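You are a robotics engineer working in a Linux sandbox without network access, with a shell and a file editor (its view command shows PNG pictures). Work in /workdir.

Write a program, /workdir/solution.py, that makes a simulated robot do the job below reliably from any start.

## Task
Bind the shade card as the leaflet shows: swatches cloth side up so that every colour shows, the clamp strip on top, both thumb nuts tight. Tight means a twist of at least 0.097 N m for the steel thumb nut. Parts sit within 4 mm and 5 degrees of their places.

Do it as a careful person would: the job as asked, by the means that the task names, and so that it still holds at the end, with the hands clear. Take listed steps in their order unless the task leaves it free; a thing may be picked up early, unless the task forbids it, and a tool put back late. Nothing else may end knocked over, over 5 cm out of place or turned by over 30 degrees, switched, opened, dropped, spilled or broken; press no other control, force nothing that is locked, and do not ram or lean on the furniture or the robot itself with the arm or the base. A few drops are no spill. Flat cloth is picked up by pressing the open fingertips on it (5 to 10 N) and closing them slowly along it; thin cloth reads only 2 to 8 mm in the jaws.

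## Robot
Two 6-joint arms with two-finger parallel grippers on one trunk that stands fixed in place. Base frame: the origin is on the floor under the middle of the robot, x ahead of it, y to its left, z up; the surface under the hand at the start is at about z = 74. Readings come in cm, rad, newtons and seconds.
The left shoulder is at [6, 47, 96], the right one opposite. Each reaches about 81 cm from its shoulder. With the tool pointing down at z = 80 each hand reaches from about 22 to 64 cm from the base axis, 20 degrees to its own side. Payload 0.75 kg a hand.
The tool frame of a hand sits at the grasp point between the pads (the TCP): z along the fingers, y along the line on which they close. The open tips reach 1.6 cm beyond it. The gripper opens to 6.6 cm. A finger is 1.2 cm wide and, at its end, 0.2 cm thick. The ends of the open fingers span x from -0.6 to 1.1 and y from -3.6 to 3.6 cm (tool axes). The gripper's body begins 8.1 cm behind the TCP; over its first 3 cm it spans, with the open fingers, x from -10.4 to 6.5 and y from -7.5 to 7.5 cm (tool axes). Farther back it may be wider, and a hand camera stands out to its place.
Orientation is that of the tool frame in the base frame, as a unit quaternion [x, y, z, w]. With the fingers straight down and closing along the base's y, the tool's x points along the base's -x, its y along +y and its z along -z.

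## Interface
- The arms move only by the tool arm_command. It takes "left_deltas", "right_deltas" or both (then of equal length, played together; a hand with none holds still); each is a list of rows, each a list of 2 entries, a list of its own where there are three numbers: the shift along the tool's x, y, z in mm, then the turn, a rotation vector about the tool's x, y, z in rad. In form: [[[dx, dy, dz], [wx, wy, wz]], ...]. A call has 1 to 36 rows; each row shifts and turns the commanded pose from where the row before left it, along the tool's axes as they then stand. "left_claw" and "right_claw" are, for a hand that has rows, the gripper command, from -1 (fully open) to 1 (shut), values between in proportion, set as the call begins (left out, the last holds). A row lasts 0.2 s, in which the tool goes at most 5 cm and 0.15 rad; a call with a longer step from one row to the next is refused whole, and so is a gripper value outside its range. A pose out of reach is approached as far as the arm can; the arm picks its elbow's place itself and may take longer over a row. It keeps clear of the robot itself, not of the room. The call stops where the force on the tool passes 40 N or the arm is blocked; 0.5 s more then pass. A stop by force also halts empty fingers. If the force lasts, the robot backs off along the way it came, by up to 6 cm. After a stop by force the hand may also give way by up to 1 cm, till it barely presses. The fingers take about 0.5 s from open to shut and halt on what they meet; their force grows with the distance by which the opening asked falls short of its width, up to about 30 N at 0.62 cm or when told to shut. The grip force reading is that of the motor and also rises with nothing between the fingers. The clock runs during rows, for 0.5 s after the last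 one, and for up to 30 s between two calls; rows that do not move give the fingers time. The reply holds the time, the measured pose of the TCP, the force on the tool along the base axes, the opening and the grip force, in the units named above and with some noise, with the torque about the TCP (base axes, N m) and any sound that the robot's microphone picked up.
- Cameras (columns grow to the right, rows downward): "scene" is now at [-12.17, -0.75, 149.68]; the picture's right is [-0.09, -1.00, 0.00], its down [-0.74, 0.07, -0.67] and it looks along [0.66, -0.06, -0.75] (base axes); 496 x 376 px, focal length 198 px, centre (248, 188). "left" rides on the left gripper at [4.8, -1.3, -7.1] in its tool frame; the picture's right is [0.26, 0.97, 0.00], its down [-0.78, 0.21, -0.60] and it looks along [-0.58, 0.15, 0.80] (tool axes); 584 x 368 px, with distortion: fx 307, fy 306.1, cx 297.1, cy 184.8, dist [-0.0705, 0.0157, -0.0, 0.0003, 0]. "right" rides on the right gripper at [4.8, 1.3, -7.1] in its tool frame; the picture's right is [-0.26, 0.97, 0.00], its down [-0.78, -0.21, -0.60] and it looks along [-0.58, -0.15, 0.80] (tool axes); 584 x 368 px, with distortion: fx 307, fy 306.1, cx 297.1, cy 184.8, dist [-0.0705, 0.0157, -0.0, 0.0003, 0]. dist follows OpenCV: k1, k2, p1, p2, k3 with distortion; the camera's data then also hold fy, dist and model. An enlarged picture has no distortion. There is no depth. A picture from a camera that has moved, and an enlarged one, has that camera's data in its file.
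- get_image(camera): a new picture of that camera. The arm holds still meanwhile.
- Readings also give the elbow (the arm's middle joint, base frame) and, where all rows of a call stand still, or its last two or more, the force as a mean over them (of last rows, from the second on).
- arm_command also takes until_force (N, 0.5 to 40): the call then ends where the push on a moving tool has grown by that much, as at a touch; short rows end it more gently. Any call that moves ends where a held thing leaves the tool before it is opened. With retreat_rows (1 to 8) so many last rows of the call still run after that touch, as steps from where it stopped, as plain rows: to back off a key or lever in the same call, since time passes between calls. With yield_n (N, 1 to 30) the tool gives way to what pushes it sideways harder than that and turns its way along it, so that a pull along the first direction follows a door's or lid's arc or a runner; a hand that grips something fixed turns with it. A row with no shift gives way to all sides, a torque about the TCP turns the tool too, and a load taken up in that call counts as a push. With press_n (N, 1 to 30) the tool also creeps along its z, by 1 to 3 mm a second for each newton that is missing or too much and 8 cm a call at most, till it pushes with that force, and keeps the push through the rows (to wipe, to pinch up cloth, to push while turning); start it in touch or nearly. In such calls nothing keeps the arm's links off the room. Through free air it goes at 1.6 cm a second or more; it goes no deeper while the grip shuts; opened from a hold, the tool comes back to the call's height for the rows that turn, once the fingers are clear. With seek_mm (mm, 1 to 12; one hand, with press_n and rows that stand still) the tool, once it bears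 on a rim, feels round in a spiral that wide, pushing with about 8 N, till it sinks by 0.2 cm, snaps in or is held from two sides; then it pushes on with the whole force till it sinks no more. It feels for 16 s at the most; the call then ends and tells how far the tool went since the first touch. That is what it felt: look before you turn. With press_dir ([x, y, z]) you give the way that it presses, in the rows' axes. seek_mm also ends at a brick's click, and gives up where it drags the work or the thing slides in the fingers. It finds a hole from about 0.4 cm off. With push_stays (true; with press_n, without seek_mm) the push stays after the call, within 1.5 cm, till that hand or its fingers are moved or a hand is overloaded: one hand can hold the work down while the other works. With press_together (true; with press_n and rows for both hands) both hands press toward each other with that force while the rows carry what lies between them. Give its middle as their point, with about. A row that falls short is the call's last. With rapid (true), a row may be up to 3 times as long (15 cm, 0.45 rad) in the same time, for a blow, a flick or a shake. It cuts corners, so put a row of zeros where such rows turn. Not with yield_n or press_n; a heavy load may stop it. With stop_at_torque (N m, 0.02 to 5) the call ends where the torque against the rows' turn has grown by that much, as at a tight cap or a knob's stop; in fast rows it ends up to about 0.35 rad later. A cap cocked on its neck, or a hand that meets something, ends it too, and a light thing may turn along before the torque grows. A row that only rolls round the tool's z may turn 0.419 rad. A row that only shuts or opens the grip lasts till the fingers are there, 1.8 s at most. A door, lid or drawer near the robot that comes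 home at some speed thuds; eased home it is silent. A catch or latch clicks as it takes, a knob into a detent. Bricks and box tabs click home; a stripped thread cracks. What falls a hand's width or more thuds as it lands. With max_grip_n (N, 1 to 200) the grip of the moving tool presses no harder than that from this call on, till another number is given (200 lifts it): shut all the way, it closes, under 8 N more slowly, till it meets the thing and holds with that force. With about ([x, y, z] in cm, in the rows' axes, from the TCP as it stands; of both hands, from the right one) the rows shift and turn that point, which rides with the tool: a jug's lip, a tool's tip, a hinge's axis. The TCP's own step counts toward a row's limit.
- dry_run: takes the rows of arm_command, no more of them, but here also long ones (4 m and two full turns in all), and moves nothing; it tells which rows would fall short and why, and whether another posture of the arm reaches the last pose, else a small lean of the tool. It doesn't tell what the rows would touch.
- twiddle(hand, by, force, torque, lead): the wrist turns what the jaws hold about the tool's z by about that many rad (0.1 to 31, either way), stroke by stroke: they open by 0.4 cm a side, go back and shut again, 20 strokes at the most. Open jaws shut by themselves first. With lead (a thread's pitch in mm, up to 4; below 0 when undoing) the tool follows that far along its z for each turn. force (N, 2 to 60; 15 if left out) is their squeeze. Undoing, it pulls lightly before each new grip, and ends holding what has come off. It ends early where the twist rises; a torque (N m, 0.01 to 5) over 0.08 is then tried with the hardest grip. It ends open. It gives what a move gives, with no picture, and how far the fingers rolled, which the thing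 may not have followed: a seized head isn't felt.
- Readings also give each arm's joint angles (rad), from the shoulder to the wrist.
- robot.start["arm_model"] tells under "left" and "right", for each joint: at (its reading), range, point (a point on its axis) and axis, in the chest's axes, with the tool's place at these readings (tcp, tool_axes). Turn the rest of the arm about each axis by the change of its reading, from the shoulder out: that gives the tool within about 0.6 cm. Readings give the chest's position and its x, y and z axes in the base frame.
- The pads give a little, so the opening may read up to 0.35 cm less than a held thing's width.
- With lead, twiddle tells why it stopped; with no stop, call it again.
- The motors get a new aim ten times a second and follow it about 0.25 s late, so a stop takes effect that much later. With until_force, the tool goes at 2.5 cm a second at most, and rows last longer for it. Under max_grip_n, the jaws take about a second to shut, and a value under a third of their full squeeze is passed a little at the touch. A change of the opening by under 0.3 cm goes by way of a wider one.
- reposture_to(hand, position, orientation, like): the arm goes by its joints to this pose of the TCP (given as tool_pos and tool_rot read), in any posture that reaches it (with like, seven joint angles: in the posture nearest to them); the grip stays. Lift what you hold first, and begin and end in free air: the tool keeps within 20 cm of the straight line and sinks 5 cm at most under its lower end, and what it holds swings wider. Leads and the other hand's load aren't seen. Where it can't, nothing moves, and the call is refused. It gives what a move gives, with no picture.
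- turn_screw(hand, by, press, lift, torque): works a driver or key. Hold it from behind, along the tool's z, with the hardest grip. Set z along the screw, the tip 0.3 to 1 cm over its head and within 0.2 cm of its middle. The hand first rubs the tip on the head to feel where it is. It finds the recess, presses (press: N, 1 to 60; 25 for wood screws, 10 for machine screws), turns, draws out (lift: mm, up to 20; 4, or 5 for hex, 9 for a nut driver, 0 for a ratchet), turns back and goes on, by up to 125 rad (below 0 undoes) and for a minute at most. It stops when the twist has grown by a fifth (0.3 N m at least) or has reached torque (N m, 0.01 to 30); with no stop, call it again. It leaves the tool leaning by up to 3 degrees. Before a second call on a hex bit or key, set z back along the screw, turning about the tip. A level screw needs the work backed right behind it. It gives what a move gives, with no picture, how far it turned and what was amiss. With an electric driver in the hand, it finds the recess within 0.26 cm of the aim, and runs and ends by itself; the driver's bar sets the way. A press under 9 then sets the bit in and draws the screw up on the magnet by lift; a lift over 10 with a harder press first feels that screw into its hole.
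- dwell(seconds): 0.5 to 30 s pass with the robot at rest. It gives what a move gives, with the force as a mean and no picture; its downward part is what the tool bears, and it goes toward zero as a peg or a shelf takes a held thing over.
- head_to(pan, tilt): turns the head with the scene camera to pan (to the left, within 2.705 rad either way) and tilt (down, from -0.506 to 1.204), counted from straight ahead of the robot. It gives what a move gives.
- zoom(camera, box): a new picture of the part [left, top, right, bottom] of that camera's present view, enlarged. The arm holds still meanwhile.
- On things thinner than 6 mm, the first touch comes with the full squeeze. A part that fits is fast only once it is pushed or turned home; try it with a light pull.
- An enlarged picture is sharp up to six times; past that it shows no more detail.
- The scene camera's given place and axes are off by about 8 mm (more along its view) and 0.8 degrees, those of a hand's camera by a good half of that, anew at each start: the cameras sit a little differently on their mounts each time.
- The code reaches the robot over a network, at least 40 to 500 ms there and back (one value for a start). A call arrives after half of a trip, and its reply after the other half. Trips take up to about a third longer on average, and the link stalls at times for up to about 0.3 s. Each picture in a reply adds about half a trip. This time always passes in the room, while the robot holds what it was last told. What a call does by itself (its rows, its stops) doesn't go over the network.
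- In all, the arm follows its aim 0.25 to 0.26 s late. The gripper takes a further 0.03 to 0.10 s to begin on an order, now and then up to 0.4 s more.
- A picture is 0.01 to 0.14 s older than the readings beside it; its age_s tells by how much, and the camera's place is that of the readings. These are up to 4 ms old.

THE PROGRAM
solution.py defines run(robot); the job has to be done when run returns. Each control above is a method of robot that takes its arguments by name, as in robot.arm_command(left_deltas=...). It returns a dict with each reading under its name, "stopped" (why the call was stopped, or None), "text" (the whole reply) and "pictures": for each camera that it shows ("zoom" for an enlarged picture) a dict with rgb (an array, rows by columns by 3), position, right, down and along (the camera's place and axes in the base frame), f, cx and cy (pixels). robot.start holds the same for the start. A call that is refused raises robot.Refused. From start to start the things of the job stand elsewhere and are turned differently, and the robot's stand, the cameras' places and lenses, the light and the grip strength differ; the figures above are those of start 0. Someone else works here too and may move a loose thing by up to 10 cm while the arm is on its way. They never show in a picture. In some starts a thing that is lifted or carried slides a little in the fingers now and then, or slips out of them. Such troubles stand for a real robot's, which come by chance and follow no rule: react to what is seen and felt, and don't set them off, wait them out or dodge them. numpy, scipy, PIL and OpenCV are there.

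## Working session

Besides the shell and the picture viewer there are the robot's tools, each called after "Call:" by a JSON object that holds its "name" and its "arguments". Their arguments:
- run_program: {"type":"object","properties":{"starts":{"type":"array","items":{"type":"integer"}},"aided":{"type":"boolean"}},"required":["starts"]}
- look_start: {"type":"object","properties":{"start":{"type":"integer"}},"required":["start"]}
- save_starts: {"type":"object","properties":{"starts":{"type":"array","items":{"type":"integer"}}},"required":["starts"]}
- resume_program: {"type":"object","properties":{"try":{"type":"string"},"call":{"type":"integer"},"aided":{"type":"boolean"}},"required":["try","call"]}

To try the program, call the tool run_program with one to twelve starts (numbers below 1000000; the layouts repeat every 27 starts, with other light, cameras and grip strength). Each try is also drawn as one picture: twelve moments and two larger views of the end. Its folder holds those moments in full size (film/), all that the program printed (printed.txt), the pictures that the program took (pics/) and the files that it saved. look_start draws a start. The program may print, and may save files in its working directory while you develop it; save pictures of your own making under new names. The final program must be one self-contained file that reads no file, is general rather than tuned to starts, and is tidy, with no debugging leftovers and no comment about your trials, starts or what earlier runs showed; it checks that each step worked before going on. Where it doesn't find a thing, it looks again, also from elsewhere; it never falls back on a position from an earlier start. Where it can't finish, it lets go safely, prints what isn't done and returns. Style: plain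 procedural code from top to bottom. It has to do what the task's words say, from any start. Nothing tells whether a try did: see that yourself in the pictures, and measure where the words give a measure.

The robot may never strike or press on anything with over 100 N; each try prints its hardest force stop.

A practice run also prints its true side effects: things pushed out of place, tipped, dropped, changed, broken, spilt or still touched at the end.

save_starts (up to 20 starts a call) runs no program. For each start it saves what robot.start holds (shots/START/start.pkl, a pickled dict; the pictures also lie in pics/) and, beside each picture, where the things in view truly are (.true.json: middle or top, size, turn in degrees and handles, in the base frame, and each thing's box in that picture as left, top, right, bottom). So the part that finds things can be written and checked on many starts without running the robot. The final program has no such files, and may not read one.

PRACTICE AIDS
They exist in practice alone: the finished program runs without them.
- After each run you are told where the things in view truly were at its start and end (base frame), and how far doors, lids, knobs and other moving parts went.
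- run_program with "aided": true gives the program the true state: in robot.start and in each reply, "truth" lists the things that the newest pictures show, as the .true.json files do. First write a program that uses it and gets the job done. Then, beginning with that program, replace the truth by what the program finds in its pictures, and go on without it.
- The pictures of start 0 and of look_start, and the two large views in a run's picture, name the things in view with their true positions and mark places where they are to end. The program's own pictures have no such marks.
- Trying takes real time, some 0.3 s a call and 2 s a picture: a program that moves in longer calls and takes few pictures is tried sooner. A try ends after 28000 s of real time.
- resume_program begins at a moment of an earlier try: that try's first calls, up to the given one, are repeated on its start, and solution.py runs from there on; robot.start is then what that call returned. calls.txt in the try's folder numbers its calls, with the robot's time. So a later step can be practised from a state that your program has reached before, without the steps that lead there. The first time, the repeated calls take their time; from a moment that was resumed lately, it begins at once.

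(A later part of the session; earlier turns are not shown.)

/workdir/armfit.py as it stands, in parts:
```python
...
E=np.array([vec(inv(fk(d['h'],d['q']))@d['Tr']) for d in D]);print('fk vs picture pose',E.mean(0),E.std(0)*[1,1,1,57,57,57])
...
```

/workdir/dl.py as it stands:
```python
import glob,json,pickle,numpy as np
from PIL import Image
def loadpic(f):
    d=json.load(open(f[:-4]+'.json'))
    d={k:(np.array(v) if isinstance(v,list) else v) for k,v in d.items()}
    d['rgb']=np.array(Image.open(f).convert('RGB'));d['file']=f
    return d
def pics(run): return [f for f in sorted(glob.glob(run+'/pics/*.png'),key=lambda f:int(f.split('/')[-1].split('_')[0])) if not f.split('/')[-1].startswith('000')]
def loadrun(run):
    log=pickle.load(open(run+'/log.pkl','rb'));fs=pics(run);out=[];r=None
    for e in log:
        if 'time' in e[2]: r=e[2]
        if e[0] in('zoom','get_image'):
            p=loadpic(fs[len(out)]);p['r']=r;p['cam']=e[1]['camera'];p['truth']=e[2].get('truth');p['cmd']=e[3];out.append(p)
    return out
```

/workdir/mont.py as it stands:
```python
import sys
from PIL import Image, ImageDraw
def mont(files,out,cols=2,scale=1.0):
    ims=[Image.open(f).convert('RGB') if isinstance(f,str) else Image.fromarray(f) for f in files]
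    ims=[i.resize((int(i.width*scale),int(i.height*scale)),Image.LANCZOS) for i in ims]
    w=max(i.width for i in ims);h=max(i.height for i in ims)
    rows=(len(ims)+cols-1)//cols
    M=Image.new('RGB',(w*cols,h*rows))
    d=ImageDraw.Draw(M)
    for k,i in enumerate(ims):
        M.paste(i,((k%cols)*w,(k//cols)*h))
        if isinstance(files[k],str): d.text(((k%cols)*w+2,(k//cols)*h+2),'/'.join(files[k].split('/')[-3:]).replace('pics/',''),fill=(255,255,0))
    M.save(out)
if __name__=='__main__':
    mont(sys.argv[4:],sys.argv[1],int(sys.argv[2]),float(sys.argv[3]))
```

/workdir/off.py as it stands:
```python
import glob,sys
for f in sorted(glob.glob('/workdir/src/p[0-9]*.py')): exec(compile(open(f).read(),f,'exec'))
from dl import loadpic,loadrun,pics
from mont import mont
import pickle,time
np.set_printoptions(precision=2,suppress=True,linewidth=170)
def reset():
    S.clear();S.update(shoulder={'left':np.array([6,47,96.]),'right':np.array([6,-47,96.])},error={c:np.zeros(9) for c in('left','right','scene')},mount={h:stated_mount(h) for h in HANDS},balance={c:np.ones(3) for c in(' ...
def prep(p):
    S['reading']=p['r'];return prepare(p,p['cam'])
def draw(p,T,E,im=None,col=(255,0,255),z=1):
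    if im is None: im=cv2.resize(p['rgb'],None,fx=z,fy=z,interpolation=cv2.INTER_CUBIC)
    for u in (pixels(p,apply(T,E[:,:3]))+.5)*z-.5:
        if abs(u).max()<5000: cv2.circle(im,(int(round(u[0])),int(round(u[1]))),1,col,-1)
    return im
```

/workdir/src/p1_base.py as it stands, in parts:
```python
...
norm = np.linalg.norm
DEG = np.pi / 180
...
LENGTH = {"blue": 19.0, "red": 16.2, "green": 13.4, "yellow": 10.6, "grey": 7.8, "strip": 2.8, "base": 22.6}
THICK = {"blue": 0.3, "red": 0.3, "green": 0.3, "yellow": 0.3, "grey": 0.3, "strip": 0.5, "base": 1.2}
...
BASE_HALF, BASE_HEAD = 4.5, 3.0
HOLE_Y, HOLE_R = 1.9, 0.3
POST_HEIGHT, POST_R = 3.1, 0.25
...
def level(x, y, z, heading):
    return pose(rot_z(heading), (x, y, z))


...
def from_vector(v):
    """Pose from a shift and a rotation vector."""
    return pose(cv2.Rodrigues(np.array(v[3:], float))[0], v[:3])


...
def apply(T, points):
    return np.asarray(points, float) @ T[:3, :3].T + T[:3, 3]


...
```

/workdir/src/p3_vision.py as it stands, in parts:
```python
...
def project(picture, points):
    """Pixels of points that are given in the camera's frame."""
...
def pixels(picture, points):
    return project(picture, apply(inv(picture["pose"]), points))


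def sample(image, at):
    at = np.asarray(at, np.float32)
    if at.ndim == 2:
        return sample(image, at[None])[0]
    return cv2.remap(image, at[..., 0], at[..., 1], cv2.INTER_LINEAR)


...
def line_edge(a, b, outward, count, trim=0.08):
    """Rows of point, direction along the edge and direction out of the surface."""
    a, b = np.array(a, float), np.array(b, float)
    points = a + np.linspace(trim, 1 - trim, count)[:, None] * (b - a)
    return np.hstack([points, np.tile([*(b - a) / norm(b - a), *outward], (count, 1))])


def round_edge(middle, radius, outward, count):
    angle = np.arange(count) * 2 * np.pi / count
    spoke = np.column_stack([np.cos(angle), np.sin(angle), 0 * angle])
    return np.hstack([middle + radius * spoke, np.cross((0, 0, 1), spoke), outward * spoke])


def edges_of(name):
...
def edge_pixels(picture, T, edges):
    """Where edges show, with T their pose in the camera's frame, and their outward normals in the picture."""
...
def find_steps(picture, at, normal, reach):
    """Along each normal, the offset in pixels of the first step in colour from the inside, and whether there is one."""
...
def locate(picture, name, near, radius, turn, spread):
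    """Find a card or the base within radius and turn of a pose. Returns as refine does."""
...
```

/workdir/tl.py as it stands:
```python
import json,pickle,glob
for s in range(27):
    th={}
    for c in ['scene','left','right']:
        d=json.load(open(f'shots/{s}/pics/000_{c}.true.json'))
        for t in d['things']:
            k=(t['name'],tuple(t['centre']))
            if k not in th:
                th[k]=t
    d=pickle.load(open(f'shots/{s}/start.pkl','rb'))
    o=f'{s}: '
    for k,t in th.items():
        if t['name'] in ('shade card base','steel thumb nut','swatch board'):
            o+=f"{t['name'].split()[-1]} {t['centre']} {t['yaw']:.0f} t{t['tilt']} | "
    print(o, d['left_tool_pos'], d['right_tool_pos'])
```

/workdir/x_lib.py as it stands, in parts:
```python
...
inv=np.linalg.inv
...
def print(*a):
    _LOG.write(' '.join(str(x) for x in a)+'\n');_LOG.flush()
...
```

View /workdir/start0/pics/000_scene.png

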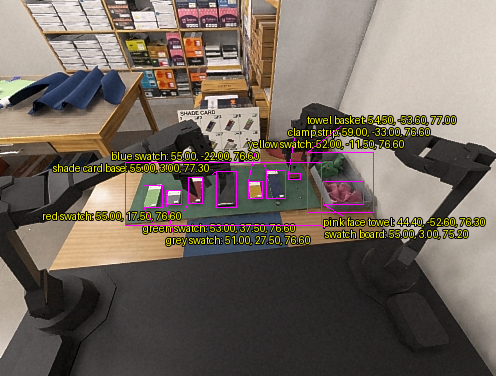

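```bash
cd /workdir && python mont.py m.png 2 1 runs/009_start17/pics/16[45]*.png runs/009_start17/pics/169*.png runs/009_start17/pics/170*.png && python tl.py | cut -c1-200; cat shots/17/pics/000_scene.true.json | python -c "
import json,sys
d=json.load(sys.stdin)
for t in d['things']: print(t)" | head -14
```

```text
0: base [55.0, 3.0, 77.3] -90 t0 | nut [66.1, -35.1, 75.9] 132 t0 | nut [42.5, -21.1, 75.9] -129 t0 | board [55.0, 3.0, 75.2] -90 t0 |  [28.18, 6.95, 104.63] [38.73, -25.11, 102.11]
1: base [55.0, 3.0, 77.3] -90 t0 | nut [52.2, -5.9, 75.9] 19 t0 | nut [47.2, -38.3, 75.9] 151 t0 | board [55.0, 3.0, 75.2] -90 t0 |  [28.69, 4.32, 105.84] [43.74, -27.65, 98.84]
2: base [57.4, 0.8, 77.3] -83 t0 | nut [37.5, -35.7, 74.7] 88 t90 | nut [67.8, -17.4, 75.9] -56 t0 | board [55.0, 3.0, 75.2] -90 t0 |  [33.0, 12.91, 104.28] [34.55, -23.54, 108.36]
3: base [57.4, 2.5, 77.3] -56 t0 | nut [52.1, -37.4, 75.9] -144 t0 | board [54.7, 2.5, 75.2] -90 t0 |  [34.97, 5.41, 98.7] [42.52, -32.8, 103.76]
4: base [40.6, 3.5, 77.3] 78 t0 | nut [57.5, -1.2, 75.9] -85 t0 | board [51.6, 5.7, 75.2] -91 t0 |  [34.14, 9.29, 102.77] [32.2, -14.7, 104.79]
5: base [50.5, 0.8, 77.3] -106 t0 | nut [42.0, -10.6, 75.9] -108 t0 | nut [65.5, -10.9, 75.9] -96 t0 | board [53.5, 2.6, 75.2] -90 t0 |  [34.7, 7.31, 102.67] [31.69, -15.82, 102.92]
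6: base [32.4, 12.5, 77.0] 10 t9 | nut [59.1, -37.2, 74.7] 6 t90 | nut [65.6, -13.5, 75.9] 125 t0 | board [50.9, 7.4, 75.2] -87 t0 |  [27.46, 9.32, 107.37] [33.02, -12.65, 100.12]
7: base [43.8, 2.2, 77.3] 73 t0 | nut [54.6, -27.5, 75.9] 19 t0 | board [52.5, 3.3, 75.2] -88 t0 |  [34.65, 6.97, 96.34] [37.01, -27.2, 99.52]
8: base [57.2, 3.8, 77.3] 87 t0 | nut [38.6, -6.5, 75.9] 116 t0 | nut [59.7, -30.6, 75.9] 74 t0 | board [51.9, 2.4, 75.2] -94 t0 |  [33.97, 10.05, 103.4] [40.67, -24.42, 101.45]
9: base [38.2, -2.2, 77.3] -103 t5 | nut [39.4, -13.8, 75.9] 180 t0 | nut [43.3, -31.2, 75.9] -117 t0 | board [54.6, -0.2, 75.2] -89 t0 |  [28.76, 3.34, 105.52] [38.47, -27.93, 108.06]
10: base [37.4, 1.0, 77.2] 96 t5 | nut [61.4, -40.4, 75.9] -163 t0 | nut [37.2, -31.3, 74.7] -89 t90 | board [55.0, 3.0, 75.2] -90 t0 |  [34.78, 6.74, 101.33] [36.43, -20.48, 100.13]
11: base [46.4, 3.1, 77.3] -91 t0 | nut [55.2, -26.2, 75.9] 170 t0 | nut [67.6, -31.7, 75.9] 57 t0 | board [54.1, 3.8, 75.2] -90 t0 |  [27.71, 8.59, 108.27] [35.71, -21.8, 105.45]
12: base [41.6, 7.5, 77.3] 110 t0 | nut [42.2, -5.0, 75.9] 27 t0 | nut [38.1, -11.7, 75.9] 71 t0 | board [53.9, 6.3, 75.2] -90 t0 |  [33.56, 11.35, 105.29] [37.29, -18.98, 102.21]
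13: base [33.6, -4.4, 76.9] 12 t6 | nut [59.0, -10.7, 75.9] -96 t0 | nut [61.1, -36.8, 75.9] 48 t0 | board [53.8, 5.9, 75.2] -91 t0 |  [35.26, 3.24, 99.69] [43.51, -37.25, 103.27]
14: base [46.2, 2.7, 77.3] -92 t0 | nut [59.5, -28.0, 75.9] -99 t0 | nut [58.2, -5.1, 75.9] -4 t0 | board [55.0, 3.0, 75.2] -90 t0 |  [34.35, 8.72, 102.33] [31.65, -15.89, 107.65]
15: base [55.0, 3.0, 77.3] -90 t0 | nut [41.1, -26.0, 75.9] -168 t0 | nut [58.6, -5.2, 75.9] 131 t0 | board [55.0, 3.0, 75.2] -90 t0 |  [33.27, 11.99, 99.65] [30.69, -17.74, 109.12]
16: base [51.6, 8.1, 77.3] -93 t0 | nut [42.1, -38.3, 75.9] -127 t0 | board [53.5, 5.1, 75.2] -89 t0 |  [33.19, 12.28, 103.25] [34.68, -23.34, 99.64]
17: base [44.7, 2.5, 77.3] 96 t0 | nut [49.1, -38.1, 75.9] -29 t0 | nut [57.8, -10.1, 75.9] 20 t0 | board [51.9, 3.8, 75.2] -91 t0 |  [27.74, 8.67, 106.77] [38.88, -23.12, 100.55]
18: base [57.1, -3.0, 77.3] 100 t0 | nut [64.8, -39.8, 75.9] 65 t0 | nut [38.5, -20.3, 75.9] -153 t0 | board [53.8, -1.8, 75.2] -90 t0 |  [28.48, 5.57, 104.65] [40.57, -34.24, 103.38]
19: base [37.2, 13.3, 77.1] 170 t9 | nut [65.7, -35.9, 75.9] -178 t0 | nut [47.0, -26.2, 75.9] 178 t0 | board [54.3, 5.7, 75.2] -90 t0 |  [26.3, 12.29, 106.98] [32.66, -13.6, 102.44]
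20: base [45.2, -3.4, 77.3] -90 t0 | nut [60.9, -35.8, 75.9] -76 t0 | nut [60.6, -17.9, 75.9] -115 t0 | board [51.6, 1.0, 75.2] -92 t0 |  [34.58, 7.34, 98.95] [38.48, -24.06, 103.32]
21: base [55.0, 3.0, 77.3] -90 t0 | nut [50.2, -34.0, 75.9] -101 t0 | nut [36.7, -32.1, 74.7] -66 t0 | board [55.0, 3.0, 75.2] -90 t0 |  [33.39, 11.71, 100.67] [35.18, -22.63, 104.82]
22: base [55.0, 3.0, 77.3] -90 t0 | nut [53.4, -29.2, 75.9] -175 t0 | nut [40.4, -36.6, 75.9] 146 t0 | board [55.0, 3.0, 75.2] -90 t0 |  [34.48, 8.19, 102.03] [37.77, -24.36, 98.78]
23: base [36.9, -1.6, 77.1] 19 t7 | nut [37.4, -34.4, 74.7] 167 t0 | nut [51.2, -29.3, 75.9] 91 t0 | board [55.0, 3.0, 75.2] -90 t0 |  [34.69, 7.0, 100.48] [33.31, -25.34, 105.09]
24: base [55.8, 5.8, 77.3] 77 t0 | nut [40.8, 0.5, 75.9] -46 t0 | nut [41.4, -13.3, 75.9] 98 t0 | board [51.3, 5.7, 75.2] -87 t0 |  [32.38, 14.4, 103.0] [32.41, -14.31, 103.61]
25: base [50.0, 4.3, 77.3] -105 t0 | nut [59.2, -25.4, 75.9] 168 t0 | nut [53.2, -32.8, 75.9] -180 t0 | board [54.5, 5.3, 75.2] -90 t0 |  [34.43, 8.33, 103.27] [35.02, -22.87, 108.5]
26: base [46.1, 4.2, 77.3] -93 t0 | nut [49.3, -31.1, 75.9] 126 t0 | nut [45.7, -37.1, 75.9] -144 t0 | board [53.1, 6.3, 75.2] -92 t0 |  [27.56, 9.04, 106.38] [35.69, -21.75, 104.2]
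{'name': 'shade card base', 'centre': [44.7, 2.5, 77.3], 'size': [9.0, 22.6, 4.3], 'yaw': 96.0, 'tilt': 0, 'foot_top_z': [75.2, 79.5], 'box': [245, 129, 273, 179]}
{'name': 'blue swatch', 'centre': [51.5, -21.2, 76.6], 'size': [5.8, 19.0, 0.3], 'yaw': -91.0, 'tilt': 0, 'foot_top_z': [76.4, 76.7], 'box': [314, 122, 333, 162]}
{'name': 'red swatch', 'centre': [52.0, 18.3, 76.6], 'size': [5.8, 16.2, 0.3], 'yaw': -91.0, 'tilt': 0, 'foot_top_z': [76.4, 76.7], 'box': [207, 118, 229, 151]}
{'name': 'green swatch', 'centre': [50.3, 38.3, 76.6], 'size': [5.8, 13.4, 0.3], 'yaw': -91.0, 'tilt': 0, 'foot_top_z': [76.4, 76.7], 'box': [153, 121, 178, 148]}
{'name': 'yellow swatch', 'centre': [48.7, -10.6, 76.6], 'size': [5.8, 10.6, 0.3], 'yaw': -91.0, 'tilt': 0, 'foot_top_z': [76.4, 76.7], 'box': [286, 134, 303, 157]}
{'name': 'grey swatch', 'centre': [48.2, 28.4, 76.6], 'size': [5.8, 7.8, 0.3], 'yaw': -91.0, 'tilt': 0, 'foot_top_z': [76.4, 76.7], 'box': [180, 131, 200, 148]}
{'name': 'clamp strip', 'centre': [55.4, -32.2, 76.6], 'size': [5.8, 2.8, 0.5], 'yaw': -91.0, 'tilt': 0, 'foot_top_z': [76.4, 76.9], 'box': [344, 131, 361, 139]}
{'name': 'steel thumb nut', 'centre': [49.1, -38.1, 75.9], 'size': [1.5, 1.5, 1.4], 'yaw': -29.0, 'tilt': 0, 'foot_top_z': [75.2, 76.6]}
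{'name': 'steel thumb nut', 'centre': [57.8, -10.1, 75.9], 'size': [1.5, 1.5, 1.4], 'yaw': 20.0, 'tilt': 0, 'foot_top_z': [75.2, 76.6]}
{'name': 'pink face towel', 'centre': [44.4, -52.6, 76.3], 'corners': [[50.3, -60.5, 74.7], [51.8, -46.1, 76.8], [36.8, -45.1, 81.9], [38.4, -59.9, 76.0]], 'top_z': 81.9, 'own_corners': [[52.6, -52.9, 75.7], [50.3, -60.5, 74.7], [46.9, -62.7, 75.8], [36.8, -45.1, 81.9]], 'lies_open': 0.38, 'box': [393, 141, 444, 176]}
{'name': 'swatch board', 'centre': [51.9, 3.8, 75.2], 'size': [88.0, 32.0, 2.4], 'yaw': -91.0, 'tilt': 0, 'foot_top_z': [74.0, 76.4], 'box': [132, 104, 381, 185]}
{'name': 'towel basket', 'centre': [54.5, -53.6, 77.0], 'size': [19.4, 36.0, 6.0], 'yaw': -90.0, 'tilt': 0, 'foot_top_z': [74.0, 80.0], 'box': [376, 100, 460, 186]}
```

View /workdir/m.png

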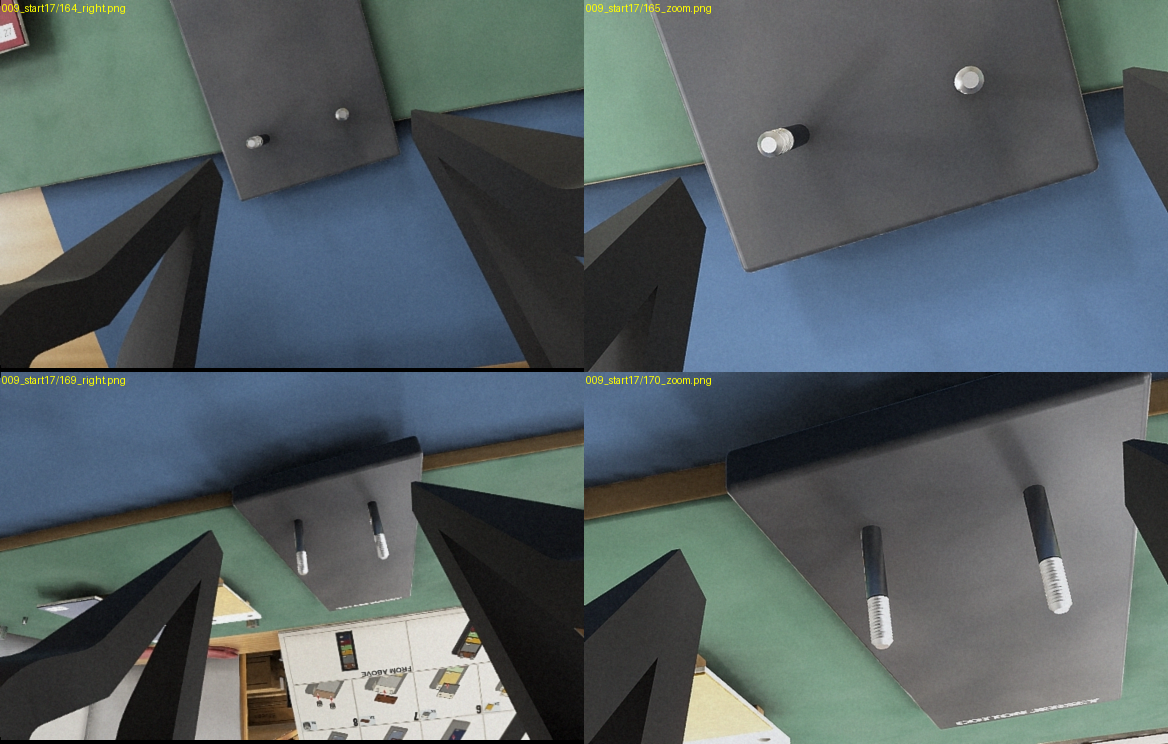

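```bash
cd /workdir && cat > g1.py <<'E'
from off import *
from scipy.optimize import least_squares
reset()
P=loadrun('runs/009_start17');a,b=prep(P[1]),prep(P[3]);c=prep(P[2])
print(P[0]['along'],P[1]['along'],P[1]['f'],P[1]['cx'],P[1]['cy'])
# base frame here: x toward head (toward robot), y = -world y
def res(x):
    hd,hy,ph,th=x[12:16]
    A=inv(a['pose'])@level(36.4,1.6,76.4,np.radians(186))@from_vector(x[:6]);B=inv(b['pose'])@level(36.4,1.6,76.4,np.radians(186))@from_vector(x[6:12])
    r=[project(a,apply(A,[(hd,-4.5,0),(hd,4.5,0),(0,-hy,ph),(0,hy,ph),(0,-hy,0)]))-[(161,272),(515,170),(184,145),(386.5,80),(214,136)]]
    r+=[project(b,apply(B,[(hd,4.5,0),(hd,4.5,-th),(hd-22.6,4.5,0),(hd-22.6,-4.5,0),(0,hy,0),(0,-hy,0),(0,hy,ph),(0,-hy,ph)]))-[(143,117),(144,82),(356,356),(538,326),(288,160),(449,120),(298,272),(476.5,237)])]
    r+=[project(c,apply(B,[(hd,-4.5,0),(hd,-4.5,-th)]))-[(422,81),(415,64)]]
    return np.concatenate([np.vstack(r).ravel(),x[3:5]*10])
s=least_squares(res,np.r_[np.zeros(12),3,1.9,3.1,1.2]);print(s.x,s.fun)
E
python g1.py; python - <<'E'
import sys;sys.path.insert(0,'/workdir')
from off import *
fs=[]
for s in (2,21):
    f=pics(f'/workdir/runs/006_start{s}');fs+=f[1:3]
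mont(fs,'/workdir/m.png',2,1.5)
E
```

```text
  File "/workdir/g1.py", line 11
    r+=[project(b,apply(B,[(hd,4.5,0),(hd,4.5,-th),(hd-22.6,4.5,0),(hd-22.6,-4.5,0),(0,hy,0),(0,-hy,0),(0,hy,ph),(0,-hy,ph)]))-[(143,117),(144,82),(356,356),(538,326),(288,160),(449,120),(298,272),(476.5,237)])]
                                                                                                                                                                                                                 ^
SyntaxError: closing parenthesis ')' does not match opening parenthesis '['
```

```bash
cd /workdir && sed -i 's/(476.5,237)\])\]/(476.5,237)]]/' g1.py && python g1.py
```

```text
[-0.15  0.13 -0.98] [-0.15  0.13 -0.98] 675.7 285.3 236.5
[-0.14  0.56 -0.72  0.01  0.04 -0.04 -1.31  0.03 -0.08 -0.02  0.03 -0.03  2.93  2.04  3.13  1.04] [ 0.29  1.6  -0.38  0.32  0.11  0.09 -0.35  0.17  0.43 -2.17  0.4   1.95 -0.16 -0.31  0.1  -0.01 -0.13  0.67 -1.04 -1.99  0.87 -1.04 -0.08  0.04 -0.08  0.03 -0.36  0.88
  0.39  0.54  0.09  0.42]
```

View /workdir/m.png

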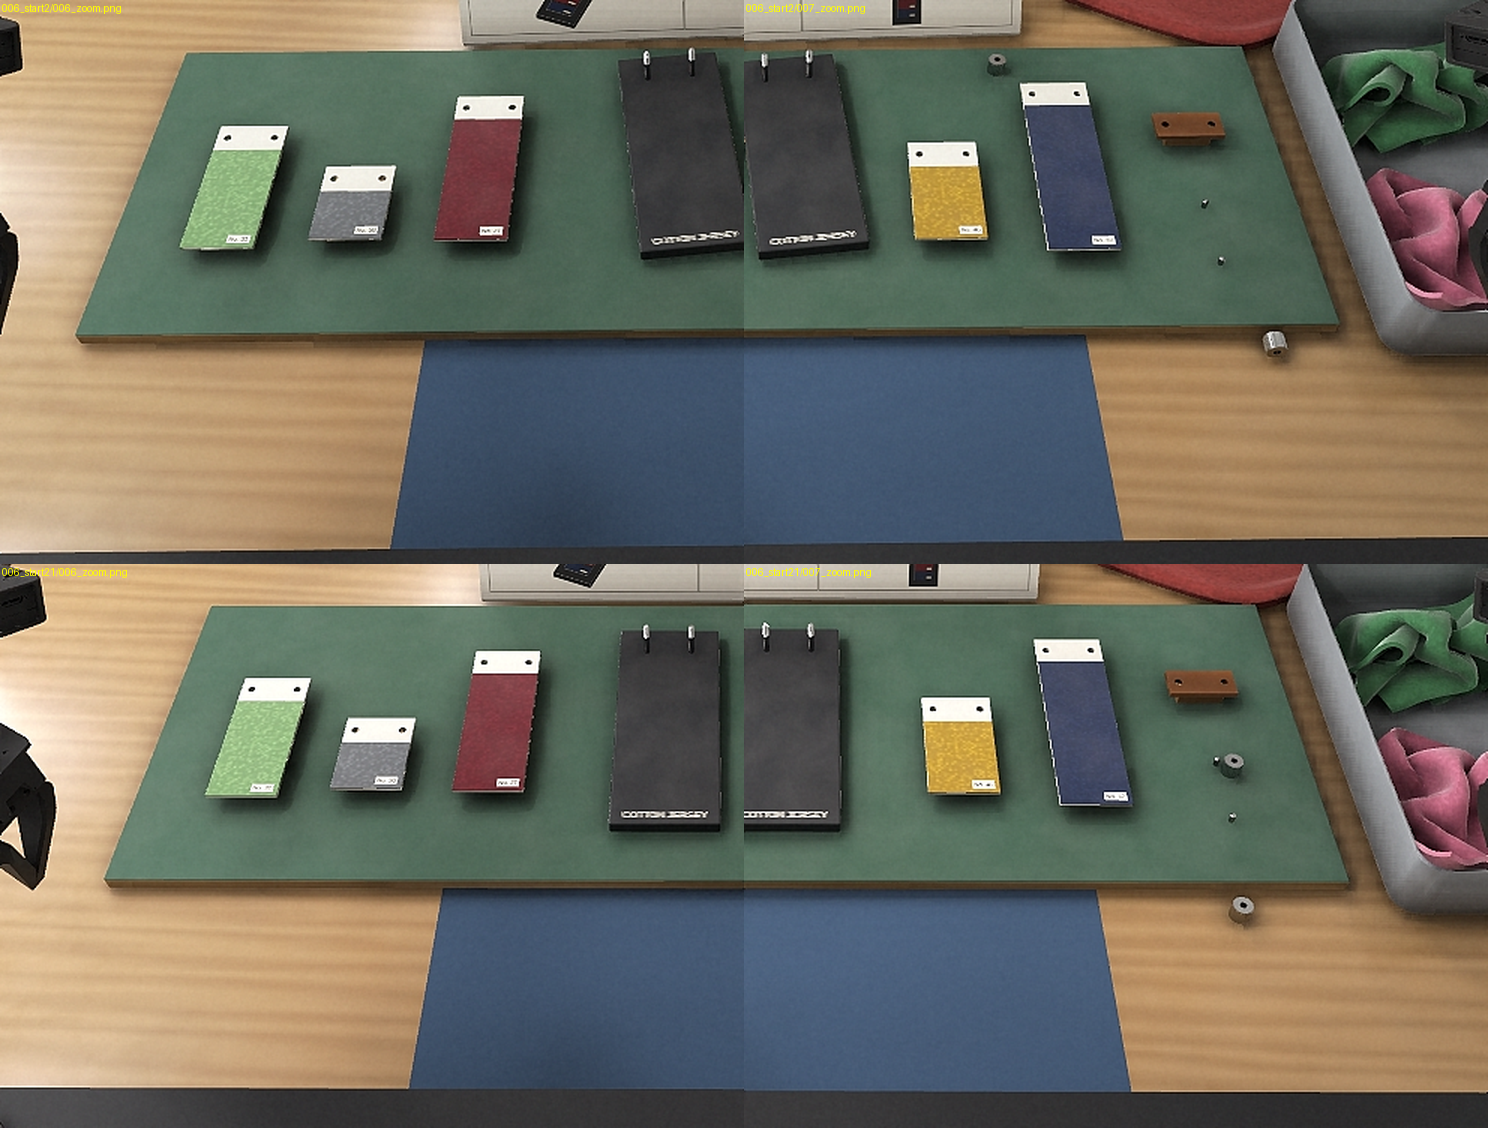

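```bash
cd /workdir && sed -i 's/HOLE_Y, HOLE_R = 1.9, 0.3/HOLE_Y, HOLE_R = 2.0, 0.33/' src/p1_base.py && cat > g2.py <<'E'
from off import *
SW={'blue':(55,-22),'red':(55,17.5),'green':(53,37.5),'yellow':(52,-11.5),'grey':(51,27.5),'strip':(59,-33)}
ims=[]
for s in(2,21):
    reset();P=loadrun(f'runs/006_start{s}')
    for i,p in enumerate(P):
        if p['cam']=='scene':continue
        p=prep(p)
        for n in SW:
            T=level(SW[n][0]+LENGTH[n]/2-1.4,SW[n][1],76.4+THICK[n],0)
            d=norm(p['pose'][:3,3]-T[:3,3]);res=p['f']/d
            steep=(p['pose'][2,3]-T[2,3])/d
            if res<12 or steep<0.8 or sample(p['free'],pixels(p,apply(T,edges_of('strip')[:,:3]))).mean()<1:continue
            T,a,inf=locate(p,n,T,3,12*DEG,[1,1,1,.1,.1,.2])
            if a<0.7:continue
            o=f'{s} {i} {n} res {res:.0f} a {a:.2f} '
            for E in(round_edge((0,2,0),.33,-1,16),round_edge((0,-2,0),.33,-1,16)):
                at,no=edge_pixels(p,inv(p['pose'])@T,E);of,fo=find_steps(p,at,no,2)
                o+=str(np.linalg.lstsq(np.c_[E[:,6:8],-np.ones(16)],of/res,rcond=None)[0].round(3).tolist())
            for E in(line_edge((1.4,-2.9,0),(1.4,2.9,0),(1,0,0),10),line_edge((-1.4,-2.9,0),(-1.4,2.9,0),(-1,0,0),10)):
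                at,no=edge_pixels(p,inv(p['pose'])@T,E);of,fo=find_steps(p,at,no,3);o+=f' {np.median(of)/res:.3f}'
            print(o)
E
python g2.py | head -30
```

```text
2 11 grey res 15 a 0.87 [-0.012, -0.067, -0.053][-0.005, 0.027, -0.08] -0.001 0.007
2 13 green res 16 a 0.89 [-0.025, -0.003, -0.056][-0.029, 0.027, -0.063] 0.003 0.003
2 15 red res 14 a 0.83 [0.002, 0.075, -0.07][-0.001, 0.064, -0.071] 0.002 0.003
2 16 red res 16 a 0.83 [0.007, 0.077, -0.066][0.008, 0.073, -0.072] 0.002 0.002
2 17 red res 16 a 0.84 [0.007, 0.07, -0.06][0.008, 0.074, -0.067] -0.000 -0.000
2 18 red res 16 a 0.84 [-0.001, 0.074, -0.063][0.002, 0.061, -0.066] 0.000 0.001
2 19 red res 16 a 0.84 [0.002, 0.072, -0.058][0.017, 0.051, -0.064] 0.002 0.002
2 20 red res 16 a 0.85 [-0.004, 0.074, -0.066][0.004, 0.068, -0.07] 0.001 -0.000
2 21 red res 16 a 0.82 [0.005, 0.071, -0.062][0.012, 0.067, -0.067] 0.002 0.001
2 22 red res 17 a 0.86 [0.01, 0.061, -0.051][0.019, 0.04, -0.052] 0.002 0.001
2 23 red res 16 a 0.85 [0.007, 0.063, -0.056][0.019, 0.052, -0.061] 0.003 0.003
2 24 red res 17 a 0.85 [0.005, 0.053, -0.052][0.022, 0.046, -0.053] 0.000 0.001
2 25 red res 14 a 0.85 [0.01, 0.06, -0.062][0.006, 0.073, -0.075] 0.004 -0.001
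2 26 grey res 13 a 0.92 [-0.017, -0.001, -0.057][-0.006, 0.036, -0.073] -0.000 0.010
2 33 blue res 13 a 0.90 [-0.001, 0.014, -0.033][-0.001, 0.098, -0.047] 0.003 0.005
2 34 strip res 16 a 0.96 [-0.031, -0.028, -0.022][-0.019, -0.002, -0.042] -0.000 0.000
2 35 blue res 15 a 0.95 [0.011, 0.029, -0.031][-0.004, 0.035, -0.038] -0.002 -0.002
2 46 blue res 14 a 0.82 [-0.004, 0.044, -0.05][-0.002, 0.039, -0.05] -0.003 -0.001
2 47 yellow res 12 a 0.97 [-0.005, -0.005, -0.044][0.003, 0.02, -0.049] -0.002 -0.002
21 11 grey res 15 a 0.90 [-0.005, -0.054, -0.049][-0.002, 0.013, -0.064] -0.001 -0.003
21 13 green res 16 a 0.96 [-0.022, -0.013, -0.041][-0.018, 0.018, -0.044] 0.003 0.004
21 15 red res 14 a 0.85 [-0.001, 0.06, -0.062][0.008, 0.045, -0.06] 0.002 0.002
21 16 red res 16 a 0.88 [-0.002, 0.051, -0.044][0.005, 0.038, -0.043] 0.000 0.001
21 17 red res 16 a 0.87 [-0.003, 0.062, -0.054][0.018, 0.044, -0.049] -0.000 0.000
21 18 red res 16 a 0.88 [0.008, 0.044, -0.037][0.013, 0.052, -0.054] -0.001 -0.003
21 19 red res 16 a 0.85 [-0.012, 0.065, -0.052][0.017, 0.042, -0.049] 0.002 -0.001
21 20 red res 16 a 0.88 [0.003, 0.055, -0.043][0.017, 0.035, -0.04] 0.000 -0.003
21 21 red res 16 a 0.87 [-0.0, 0.058, -0.045][0.008, 0.044, -0.05] 0.000 -0.000
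21 22 red res 17 a 0.88 [0.005, 0.053, -0.042][0.016, 0.033, -0.042] -0.001 -0.001
21 23 red res 16 a 0.87 [-0.003, 0.061, -0.056][0.012, 0.029, -0.042] 0.001 -0.001
```

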